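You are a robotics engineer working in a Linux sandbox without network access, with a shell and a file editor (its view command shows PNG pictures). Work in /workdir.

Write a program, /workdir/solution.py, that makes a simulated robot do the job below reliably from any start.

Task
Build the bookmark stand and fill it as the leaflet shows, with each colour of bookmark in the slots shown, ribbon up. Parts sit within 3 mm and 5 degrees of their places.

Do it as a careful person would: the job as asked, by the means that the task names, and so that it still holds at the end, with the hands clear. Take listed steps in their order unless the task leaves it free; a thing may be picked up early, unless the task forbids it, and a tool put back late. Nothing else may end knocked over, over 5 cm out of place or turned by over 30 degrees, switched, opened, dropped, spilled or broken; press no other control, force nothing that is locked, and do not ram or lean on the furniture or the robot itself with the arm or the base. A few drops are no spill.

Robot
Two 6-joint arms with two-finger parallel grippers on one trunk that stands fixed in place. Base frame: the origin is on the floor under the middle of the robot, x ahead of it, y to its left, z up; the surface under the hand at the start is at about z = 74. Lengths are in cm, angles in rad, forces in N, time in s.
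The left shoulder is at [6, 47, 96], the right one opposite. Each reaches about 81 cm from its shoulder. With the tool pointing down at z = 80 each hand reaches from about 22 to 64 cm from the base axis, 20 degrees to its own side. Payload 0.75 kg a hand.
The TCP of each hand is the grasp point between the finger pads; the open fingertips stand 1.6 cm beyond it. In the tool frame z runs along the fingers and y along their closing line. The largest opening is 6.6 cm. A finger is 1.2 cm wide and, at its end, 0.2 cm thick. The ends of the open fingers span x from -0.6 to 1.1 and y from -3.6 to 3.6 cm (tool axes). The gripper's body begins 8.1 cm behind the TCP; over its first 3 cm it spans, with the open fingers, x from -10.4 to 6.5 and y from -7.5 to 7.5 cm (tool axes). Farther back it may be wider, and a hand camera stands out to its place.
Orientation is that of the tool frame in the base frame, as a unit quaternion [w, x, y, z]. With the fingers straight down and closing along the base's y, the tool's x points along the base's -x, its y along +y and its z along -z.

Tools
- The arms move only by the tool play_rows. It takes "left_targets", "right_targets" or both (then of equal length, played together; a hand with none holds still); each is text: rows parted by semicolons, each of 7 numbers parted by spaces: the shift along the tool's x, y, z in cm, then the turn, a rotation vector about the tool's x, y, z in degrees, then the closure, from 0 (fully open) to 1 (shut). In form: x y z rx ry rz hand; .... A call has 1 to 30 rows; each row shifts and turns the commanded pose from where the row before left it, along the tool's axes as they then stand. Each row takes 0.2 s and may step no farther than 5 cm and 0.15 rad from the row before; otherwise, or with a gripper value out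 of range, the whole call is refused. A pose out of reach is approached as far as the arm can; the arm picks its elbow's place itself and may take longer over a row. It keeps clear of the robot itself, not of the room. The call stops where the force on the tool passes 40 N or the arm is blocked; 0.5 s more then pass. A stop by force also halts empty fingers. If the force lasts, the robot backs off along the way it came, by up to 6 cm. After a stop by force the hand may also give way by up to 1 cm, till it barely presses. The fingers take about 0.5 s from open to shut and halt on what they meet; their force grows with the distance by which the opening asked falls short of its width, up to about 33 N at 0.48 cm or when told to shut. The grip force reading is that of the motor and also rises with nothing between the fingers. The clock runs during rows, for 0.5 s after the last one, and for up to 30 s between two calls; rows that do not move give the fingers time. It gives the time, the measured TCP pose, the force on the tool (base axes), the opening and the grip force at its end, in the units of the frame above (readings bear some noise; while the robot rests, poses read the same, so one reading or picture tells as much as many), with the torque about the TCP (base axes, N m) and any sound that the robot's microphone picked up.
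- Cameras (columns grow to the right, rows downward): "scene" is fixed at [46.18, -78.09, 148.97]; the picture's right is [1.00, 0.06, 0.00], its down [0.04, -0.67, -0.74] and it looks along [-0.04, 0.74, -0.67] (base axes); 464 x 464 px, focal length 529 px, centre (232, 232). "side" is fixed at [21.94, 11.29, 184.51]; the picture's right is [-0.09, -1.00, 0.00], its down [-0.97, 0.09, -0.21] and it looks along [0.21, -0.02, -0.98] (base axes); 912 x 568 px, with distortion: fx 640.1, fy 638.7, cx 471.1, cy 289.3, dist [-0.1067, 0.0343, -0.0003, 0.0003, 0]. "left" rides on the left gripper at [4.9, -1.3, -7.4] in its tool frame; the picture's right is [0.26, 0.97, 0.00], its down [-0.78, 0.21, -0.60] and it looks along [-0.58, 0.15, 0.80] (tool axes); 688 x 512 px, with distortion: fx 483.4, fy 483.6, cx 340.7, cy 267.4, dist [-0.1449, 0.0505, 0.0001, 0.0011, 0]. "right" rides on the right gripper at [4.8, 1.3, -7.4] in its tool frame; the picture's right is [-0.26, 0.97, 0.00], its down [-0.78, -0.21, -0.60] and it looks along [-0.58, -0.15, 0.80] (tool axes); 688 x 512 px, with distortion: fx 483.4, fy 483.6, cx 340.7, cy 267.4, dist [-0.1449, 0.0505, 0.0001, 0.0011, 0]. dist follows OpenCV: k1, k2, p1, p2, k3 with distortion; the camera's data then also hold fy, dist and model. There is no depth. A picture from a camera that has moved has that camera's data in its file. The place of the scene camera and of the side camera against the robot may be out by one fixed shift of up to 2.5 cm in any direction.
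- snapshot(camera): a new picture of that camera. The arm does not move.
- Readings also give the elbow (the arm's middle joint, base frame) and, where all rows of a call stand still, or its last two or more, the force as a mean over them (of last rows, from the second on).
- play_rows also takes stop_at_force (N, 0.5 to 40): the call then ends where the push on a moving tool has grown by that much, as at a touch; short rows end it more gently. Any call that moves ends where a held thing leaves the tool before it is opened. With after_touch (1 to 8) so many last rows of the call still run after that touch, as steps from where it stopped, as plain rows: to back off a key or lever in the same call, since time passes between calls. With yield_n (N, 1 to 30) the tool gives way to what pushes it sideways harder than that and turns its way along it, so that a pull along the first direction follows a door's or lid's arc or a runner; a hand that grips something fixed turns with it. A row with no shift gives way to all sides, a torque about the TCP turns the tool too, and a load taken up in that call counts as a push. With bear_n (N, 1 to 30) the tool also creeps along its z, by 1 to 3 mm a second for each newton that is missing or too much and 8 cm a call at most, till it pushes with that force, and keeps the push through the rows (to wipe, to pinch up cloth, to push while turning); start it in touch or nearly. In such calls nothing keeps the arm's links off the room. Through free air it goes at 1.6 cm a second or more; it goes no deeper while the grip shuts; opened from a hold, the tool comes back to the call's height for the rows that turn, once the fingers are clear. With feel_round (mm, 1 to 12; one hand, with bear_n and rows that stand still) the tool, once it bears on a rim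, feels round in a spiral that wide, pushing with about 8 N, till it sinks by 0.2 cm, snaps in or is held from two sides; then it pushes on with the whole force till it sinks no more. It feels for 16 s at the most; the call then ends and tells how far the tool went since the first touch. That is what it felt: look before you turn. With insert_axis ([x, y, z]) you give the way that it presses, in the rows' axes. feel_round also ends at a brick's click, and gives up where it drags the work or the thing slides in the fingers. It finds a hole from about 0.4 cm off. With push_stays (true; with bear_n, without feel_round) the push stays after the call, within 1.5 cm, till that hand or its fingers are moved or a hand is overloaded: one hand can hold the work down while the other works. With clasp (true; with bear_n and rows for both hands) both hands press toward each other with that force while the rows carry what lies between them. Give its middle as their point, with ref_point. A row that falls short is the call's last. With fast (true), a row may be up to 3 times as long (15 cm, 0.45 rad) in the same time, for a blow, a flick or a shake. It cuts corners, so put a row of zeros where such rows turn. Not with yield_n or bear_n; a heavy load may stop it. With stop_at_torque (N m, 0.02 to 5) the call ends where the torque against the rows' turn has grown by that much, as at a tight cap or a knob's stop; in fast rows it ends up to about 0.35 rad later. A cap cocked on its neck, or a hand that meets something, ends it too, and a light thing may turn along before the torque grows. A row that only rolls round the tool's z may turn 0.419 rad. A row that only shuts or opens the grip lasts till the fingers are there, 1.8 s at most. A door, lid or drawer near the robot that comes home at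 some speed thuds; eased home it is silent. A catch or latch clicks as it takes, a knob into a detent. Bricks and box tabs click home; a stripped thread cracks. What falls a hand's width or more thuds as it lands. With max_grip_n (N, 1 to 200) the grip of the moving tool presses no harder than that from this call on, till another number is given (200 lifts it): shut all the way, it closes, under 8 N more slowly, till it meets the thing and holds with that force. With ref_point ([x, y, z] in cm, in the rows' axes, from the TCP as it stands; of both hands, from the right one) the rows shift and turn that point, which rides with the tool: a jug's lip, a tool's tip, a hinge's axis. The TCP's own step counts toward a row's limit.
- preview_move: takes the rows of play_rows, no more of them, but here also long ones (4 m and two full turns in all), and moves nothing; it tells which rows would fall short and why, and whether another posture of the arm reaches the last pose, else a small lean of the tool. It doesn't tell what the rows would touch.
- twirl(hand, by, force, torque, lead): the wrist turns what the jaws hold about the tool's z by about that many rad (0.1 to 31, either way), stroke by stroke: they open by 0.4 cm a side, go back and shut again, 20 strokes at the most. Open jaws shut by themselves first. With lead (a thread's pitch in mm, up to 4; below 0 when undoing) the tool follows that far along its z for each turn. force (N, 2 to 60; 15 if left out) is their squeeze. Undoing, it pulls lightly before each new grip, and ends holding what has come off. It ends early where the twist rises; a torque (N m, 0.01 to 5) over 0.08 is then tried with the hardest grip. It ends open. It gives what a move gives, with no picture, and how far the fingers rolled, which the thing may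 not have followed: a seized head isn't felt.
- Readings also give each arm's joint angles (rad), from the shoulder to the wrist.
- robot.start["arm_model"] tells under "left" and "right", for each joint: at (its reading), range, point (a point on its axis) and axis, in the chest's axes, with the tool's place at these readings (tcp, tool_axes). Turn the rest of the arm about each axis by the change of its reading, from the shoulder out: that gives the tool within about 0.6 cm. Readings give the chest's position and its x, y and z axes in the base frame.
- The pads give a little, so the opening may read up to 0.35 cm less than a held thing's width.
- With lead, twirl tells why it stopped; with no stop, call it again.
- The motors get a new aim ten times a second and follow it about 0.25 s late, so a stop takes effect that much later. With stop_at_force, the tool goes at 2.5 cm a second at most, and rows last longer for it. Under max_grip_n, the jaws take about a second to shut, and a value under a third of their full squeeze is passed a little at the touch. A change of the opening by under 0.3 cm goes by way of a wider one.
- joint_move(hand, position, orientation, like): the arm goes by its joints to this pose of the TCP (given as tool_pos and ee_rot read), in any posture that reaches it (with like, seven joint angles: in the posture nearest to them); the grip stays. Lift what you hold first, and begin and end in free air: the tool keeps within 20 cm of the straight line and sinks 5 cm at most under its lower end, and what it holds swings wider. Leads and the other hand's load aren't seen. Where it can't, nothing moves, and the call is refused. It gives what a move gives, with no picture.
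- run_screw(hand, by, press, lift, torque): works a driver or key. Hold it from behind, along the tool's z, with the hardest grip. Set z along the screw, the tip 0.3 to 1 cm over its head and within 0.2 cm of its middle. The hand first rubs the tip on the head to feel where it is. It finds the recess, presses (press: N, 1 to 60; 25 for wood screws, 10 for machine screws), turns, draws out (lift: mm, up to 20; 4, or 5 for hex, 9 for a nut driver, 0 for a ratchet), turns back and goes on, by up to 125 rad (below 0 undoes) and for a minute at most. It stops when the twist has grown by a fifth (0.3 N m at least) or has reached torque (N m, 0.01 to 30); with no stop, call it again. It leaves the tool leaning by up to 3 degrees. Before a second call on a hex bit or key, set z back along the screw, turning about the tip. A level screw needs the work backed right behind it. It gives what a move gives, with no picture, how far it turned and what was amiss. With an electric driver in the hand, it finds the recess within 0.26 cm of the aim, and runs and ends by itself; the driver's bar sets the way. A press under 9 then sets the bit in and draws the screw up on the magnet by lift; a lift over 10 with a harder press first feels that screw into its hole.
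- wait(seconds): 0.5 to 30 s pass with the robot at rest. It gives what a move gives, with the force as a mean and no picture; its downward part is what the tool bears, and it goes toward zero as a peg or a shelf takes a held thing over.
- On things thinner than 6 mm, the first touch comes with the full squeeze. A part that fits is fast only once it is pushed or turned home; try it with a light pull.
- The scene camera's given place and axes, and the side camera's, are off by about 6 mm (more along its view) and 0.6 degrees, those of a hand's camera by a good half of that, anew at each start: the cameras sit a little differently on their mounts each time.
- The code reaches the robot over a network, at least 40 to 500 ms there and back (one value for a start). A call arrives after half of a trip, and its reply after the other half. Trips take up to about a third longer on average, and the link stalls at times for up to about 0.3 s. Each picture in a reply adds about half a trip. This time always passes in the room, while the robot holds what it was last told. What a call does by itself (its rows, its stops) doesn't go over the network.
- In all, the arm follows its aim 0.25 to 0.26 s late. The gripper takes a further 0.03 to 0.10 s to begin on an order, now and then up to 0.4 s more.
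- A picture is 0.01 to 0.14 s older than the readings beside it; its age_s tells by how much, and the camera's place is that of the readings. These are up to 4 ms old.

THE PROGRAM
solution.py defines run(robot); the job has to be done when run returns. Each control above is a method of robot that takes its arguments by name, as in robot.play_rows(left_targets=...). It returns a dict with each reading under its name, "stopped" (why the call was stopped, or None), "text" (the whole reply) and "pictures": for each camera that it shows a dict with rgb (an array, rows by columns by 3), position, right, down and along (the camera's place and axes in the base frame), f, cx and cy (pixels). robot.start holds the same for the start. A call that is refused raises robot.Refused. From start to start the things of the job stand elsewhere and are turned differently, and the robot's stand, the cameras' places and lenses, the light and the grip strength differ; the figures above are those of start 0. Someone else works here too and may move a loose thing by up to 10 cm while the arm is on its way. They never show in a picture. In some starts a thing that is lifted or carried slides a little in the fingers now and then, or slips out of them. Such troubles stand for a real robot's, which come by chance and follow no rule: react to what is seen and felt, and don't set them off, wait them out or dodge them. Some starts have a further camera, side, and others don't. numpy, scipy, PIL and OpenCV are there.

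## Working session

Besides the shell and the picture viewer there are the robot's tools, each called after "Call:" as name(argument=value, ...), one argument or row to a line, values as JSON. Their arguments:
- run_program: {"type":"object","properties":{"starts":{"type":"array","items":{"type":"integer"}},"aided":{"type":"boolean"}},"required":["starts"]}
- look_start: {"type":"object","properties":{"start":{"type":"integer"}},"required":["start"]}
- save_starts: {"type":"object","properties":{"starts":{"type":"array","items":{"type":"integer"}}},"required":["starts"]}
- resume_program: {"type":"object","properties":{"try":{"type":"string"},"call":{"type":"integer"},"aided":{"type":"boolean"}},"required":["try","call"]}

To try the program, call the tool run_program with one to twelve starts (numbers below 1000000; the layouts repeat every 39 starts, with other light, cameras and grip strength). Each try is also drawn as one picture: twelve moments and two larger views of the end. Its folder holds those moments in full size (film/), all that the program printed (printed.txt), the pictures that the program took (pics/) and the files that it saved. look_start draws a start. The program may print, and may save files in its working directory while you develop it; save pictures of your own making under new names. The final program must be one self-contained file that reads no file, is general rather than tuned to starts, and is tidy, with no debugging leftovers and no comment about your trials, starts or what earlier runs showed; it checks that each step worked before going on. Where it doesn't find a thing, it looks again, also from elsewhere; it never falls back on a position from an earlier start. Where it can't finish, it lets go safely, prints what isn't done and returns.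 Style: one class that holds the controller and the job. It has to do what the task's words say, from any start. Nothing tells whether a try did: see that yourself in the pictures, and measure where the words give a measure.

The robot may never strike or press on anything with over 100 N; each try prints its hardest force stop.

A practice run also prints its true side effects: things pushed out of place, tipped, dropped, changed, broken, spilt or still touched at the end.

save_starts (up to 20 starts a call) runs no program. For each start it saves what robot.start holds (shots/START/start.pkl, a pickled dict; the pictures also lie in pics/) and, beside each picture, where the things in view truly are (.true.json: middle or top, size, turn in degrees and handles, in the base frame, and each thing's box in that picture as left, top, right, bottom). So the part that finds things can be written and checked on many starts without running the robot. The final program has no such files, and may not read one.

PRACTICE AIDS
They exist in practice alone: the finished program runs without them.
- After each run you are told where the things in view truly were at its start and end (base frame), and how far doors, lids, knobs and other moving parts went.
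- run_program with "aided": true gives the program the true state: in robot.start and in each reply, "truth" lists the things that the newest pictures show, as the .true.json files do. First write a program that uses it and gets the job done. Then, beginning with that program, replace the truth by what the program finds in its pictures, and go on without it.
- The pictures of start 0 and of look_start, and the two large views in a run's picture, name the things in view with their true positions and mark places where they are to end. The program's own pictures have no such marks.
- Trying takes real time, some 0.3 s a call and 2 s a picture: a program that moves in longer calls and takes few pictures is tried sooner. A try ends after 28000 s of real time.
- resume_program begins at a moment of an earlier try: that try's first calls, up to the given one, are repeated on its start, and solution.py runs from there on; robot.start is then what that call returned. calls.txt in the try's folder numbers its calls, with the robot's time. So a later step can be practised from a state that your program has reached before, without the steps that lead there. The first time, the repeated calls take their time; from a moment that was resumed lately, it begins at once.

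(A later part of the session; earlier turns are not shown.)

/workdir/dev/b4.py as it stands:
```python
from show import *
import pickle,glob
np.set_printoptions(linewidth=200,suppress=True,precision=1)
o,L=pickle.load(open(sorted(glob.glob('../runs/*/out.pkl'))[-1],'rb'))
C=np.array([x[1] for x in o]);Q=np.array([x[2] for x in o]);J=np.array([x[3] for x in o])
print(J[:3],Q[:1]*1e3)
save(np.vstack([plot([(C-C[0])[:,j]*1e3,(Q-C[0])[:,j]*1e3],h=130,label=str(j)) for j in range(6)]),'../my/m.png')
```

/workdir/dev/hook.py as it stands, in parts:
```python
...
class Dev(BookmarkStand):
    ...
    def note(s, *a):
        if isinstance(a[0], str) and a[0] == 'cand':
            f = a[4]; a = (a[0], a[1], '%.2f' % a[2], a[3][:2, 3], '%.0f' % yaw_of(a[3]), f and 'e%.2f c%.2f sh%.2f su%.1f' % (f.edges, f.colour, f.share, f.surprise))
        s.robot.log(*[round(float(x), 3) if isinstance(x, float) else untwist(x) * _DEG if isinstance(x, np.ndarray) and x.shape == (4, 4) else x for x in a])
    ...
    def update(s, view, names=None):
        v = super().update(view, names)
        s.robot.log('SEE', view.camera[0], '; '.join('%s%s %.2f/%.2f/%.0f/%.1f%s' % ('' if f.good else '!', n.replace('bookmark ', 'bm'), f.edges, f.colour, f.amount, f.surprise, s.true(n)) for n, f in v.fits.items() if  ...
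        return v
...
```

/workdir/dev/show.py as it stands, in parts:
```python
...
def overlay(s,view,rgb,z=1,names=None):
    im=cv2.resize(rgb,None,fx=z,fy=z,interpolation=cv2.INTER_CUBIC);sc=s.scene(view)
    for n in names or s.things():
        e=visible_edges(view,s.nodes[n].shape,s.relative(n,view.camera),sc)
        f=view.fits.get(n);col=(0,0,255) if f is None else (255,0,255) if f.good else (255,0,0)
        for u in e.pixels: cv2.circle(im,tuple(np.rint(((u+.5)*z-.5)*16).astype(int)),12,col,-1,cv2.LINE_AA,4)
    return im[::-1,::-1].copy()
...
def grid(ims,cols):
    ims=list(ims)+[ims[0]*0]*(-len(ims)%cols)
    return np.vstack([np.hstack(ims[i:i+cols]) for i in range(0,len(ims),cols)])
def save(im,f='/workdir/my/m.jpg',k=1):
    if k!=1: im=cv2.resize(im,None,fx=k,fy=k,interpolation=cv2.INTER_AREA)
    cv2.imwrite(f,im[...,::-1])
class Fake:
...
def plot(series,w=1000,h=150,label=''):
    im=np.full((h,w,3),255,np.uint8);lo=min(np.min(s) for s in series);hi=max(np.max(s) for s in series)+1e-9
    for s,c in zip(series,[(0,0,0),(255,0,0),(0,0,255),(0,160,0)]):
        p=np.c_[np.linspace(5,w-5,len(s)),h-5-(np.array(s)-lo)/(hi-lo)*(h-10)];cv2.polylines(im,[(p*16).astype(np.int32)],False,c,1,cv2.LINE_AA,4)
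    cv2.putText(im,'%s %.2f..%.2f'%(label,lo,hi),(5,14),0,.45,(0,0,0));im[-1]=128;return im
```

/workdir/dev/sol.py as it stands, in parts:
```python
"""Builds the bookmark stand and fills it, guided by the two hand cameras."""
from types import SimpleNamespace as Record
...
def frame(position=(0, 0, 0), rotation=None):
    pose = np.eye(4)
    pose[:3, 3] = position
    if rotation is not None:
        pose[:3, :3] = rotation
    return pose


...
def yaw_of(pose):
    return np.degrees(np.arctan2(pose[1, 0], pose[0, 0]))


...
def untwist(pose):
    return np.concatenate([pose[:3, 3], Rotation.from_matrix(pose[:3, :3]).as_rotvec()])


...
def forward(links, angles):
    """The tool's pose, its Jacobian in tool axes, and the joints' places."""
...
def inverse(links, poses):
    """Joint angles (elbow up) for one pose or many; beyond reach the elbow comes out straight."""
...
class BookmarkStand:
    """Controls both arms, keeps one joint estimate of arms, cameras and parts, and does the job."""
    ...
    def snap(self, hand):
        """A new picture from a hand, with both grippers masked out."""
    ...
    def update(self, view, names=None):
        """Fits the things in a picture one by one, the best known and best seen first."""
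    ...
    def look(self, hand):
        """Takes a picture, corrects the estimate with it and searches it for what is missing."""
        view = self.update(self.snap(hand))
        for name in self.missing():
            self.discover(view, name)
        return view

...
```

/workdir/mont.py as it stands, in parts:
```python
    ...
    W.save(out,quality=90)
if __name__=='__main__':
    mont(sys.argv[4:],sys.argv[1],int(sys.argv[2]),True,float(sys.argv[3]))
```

View /workdir/my/m.png

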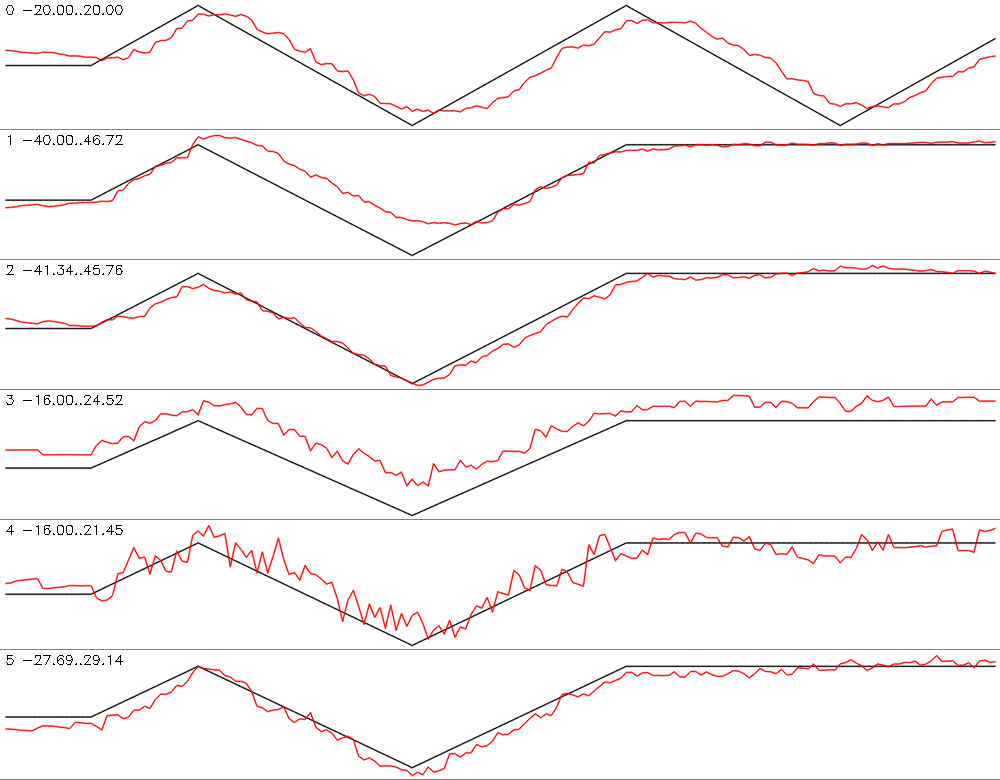

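```bash
cd /workdir/dev && cat >> b4.py <<'EOF'
np.set_printoptions(precision=3)
print(J[20:24],Q[20:24]);st=pickle.load(open('../shots/13/start.pkl','rb'));print(st['arm_model']['left'],st['left_joint angles'],inverse(L,frame(st['left_tool_pos'],Rotation.from_quat(np.roll(st['left_ee_rot'],-1)).as_matrix())))
K=J[:,[0,1,3,4,5,6]]*[-1,1,1,-1,1,-1];K=K-np.mean(K-Q,0)
save(np.vstack([plot([(C-C[0])[:,j]*1e3,(Q-C[0])[:,j]*1e3,(K-C[0])[:,j]*1e3],h=110,label=str(j)) for j in range(6)]),'../my/m.png')
D=np.array([untwist(inv(forward(L,a)[0])@forward(L,b)[0]) for a,b in zip(K,Q)]);print(D.std(0)*[1,1,1,1e3,1e3,1e3])
EOF
OMP_NUM_THREADS=1 python3 b4.py | tail -n +4
```

```text
[[ 1.021  0.445  0.     1.534 -0.012  1.141 -0.555]
 [ 1.021  0.452  0.     1.536 -0.012  1.15  -0.557]
 [ 1.021  0.452  0.     1.536 -0.012  1.15  -0.557]
 [ 1.021  0.457  0.     1.536 -0.012  1.154 -0.557]] [[-1.021  0.444 -0.036  0.01   1.142  0.557]
 [-1.021  0.451 -0.033  0.01   1.149  0.557]
 [-1.022  0.452 -0.034  0.012  1.149  0.555]
 [-1.021  0.457 -0.034  0.012  1.153  0.556]]
{'at': [0.69464, 0.09215, 0.0, 1.64724, 0.00035, 1.42262, 0.69272], 'range': [[-3.05433, 3.05433], [-1.81514, 1.22173], [0.0, 0.0], [0.03491, 3.10669], [-3.05433, 3.05433], [-1.8326, 2.19911], [-3.05433, 3.05433]], 'point': [[6.0, 47.0, -4.8], [6.0, 47.0, 0.0], [6.0, 47.0, 0.0], [12.68, 41.44, 29.33], [27.82, 28.82, 25.97], [35.4, 22.51, 24.29], [35.23, 22.64, 13.82]], 'axis': [[0.0, 0.0, -1.0], [0.6401, 0.7683, 0.0], [0.0, 0.0, 0.0], [0.6401, 0.7683, 0.0], [-0.7574, 0.631, 0.1678], [0.6401, 0.7683, -0.0004], [0.0159, -0.0127, 0.9998]], 'slides': [False, False, False, False, False, False, False], 'tcp': [35.09, 22.76, 4.32], 'tool_axes': [[-0.9999, 0.0009, 0.0151], [0.0011, 0.9999, 0.0127], [-0.0151, 0.0127, -0.9998]]} [0.695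, 0.093, 0.0, 1.648, 0.0, 1.422, 0.693] [-0.694  0.092  0.077 -0.001  1.422 -0.694]
[0.024 0.028 0.034 1.132 1.362 1.077]
```

View /workdir/my/m.png

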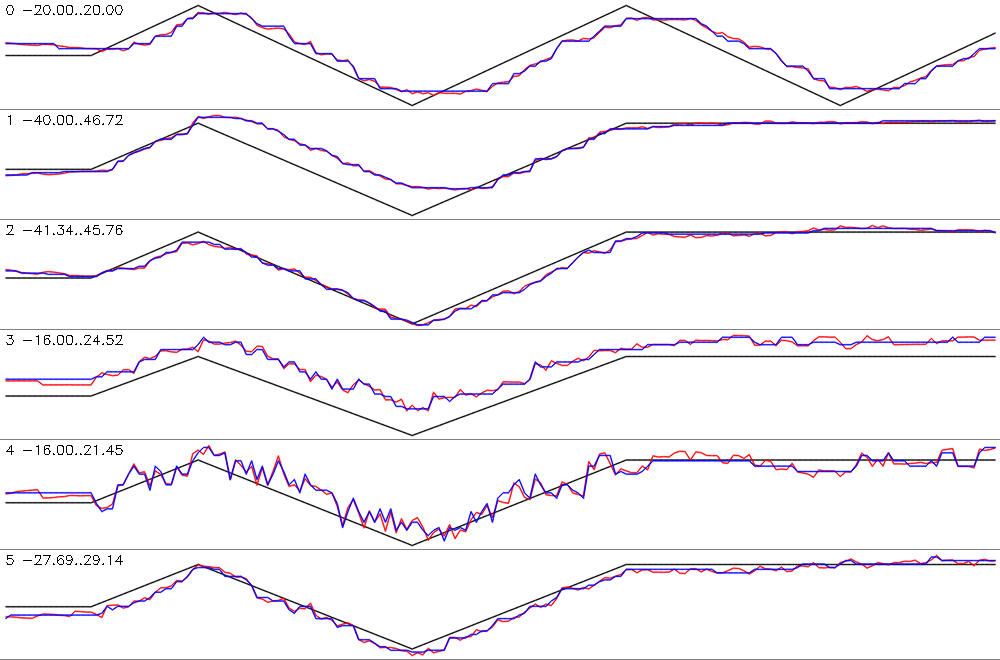

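```bash
cd /workdir/dev
cat > rep.py <<'EOF'
from show import *
import pickle,glob,sys,os
np.set_printoptions(linewidth=200,suppress=True,precision=2,legacy='1.25')
_st=pickle.load(open('/workdir/shots/0/start.pkl','rb'));_s0=BookmarkStand(Fake(_st))
class Rep(BookmarkStand):
    loud=True
    def note(s,*a):
        if not s.loud: return
        if a[0]=='cand': f=a[4];a=(a[0],a[1],'%.2f'%a[2],a[3][:2,3],'%.0f'%yaw_of(a[3]),f and 'e%.2f c%.2f sh%.2f su%.1f'%(f.edges,f.colour,f.share,f.surprise))
        print(*a)
def rundir(r): return sorted(glob.glob('/workdir/runs/%s'%(r if '_' in r else '*_start'+r).replace('_s','_s').replace('_start','_').replace('_','_start')))[-1]
def nums(r): return [int(f[-8:-4]) for f in sorted(glob.glob(rundir(r)+'/st/*.pkl'))]
def restore(s,d):
    vars(s).update(d)
    for n,v in s.nodes.items():
        if v.shape: v.shape=Record(**{**vars(_s0.nodes[n].shape),'colour':v.shape})
def load(r,n):
    hand,d,p,truth=pickle.load(open(rundir(r)+'/st/%04d.pkl'%n,'rb'));p['rgb']=cv2.imdecode(p['rgb'],1)
    s=Rep.__new__(Rep);restore(s,pickle.loads(d));s.robot=Fake(_st);s.robot.pics[hand]=p;s.truth=truth
    return s,hand,p
def fits(v): return '; '.join('%s%s %.2f/%.2f/%.0f'%('' if f.good else '!',n.replace('bookmark ','bm'),f.edges,f.colour,f.amount) for n,f in v.fits.items())
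if __name__=='__main__':
    ims=[];k=float(os.environ.get('K',.8));Rep.loud=bool(os.environ.get('V'))
    for a in sys.argv[1:]:
        if ':' in a: r,a=a.split(':')
        n=min(nums(r),key=lambda m:abs(m-int(a)));s,hand,p=load(r,n)
        v=s.snap(hand) if os.environ.get('PRIOR') else s.look(hand)
        if Rep.loud: print(n,hand,fits(v))
        im=p['rgb'][::-1,::-1].copy() if os.environ.get('RAW') else overlay(s,v,p['rgb'],max(1,k));cv2.putText(im,'%s:%d %s'%(r,n,hand[0]),(5,22),0,.7,(0,255,255),2);ims.append(im)
    save(grid(ims,min(len(ims),int(os.environ.get('C',2)))),k=min(1,k))
EOF
export OMP_NUM_THREADS=1; python3 rep.py 008_13:6 008_26:6
```

```text
(no output)
```

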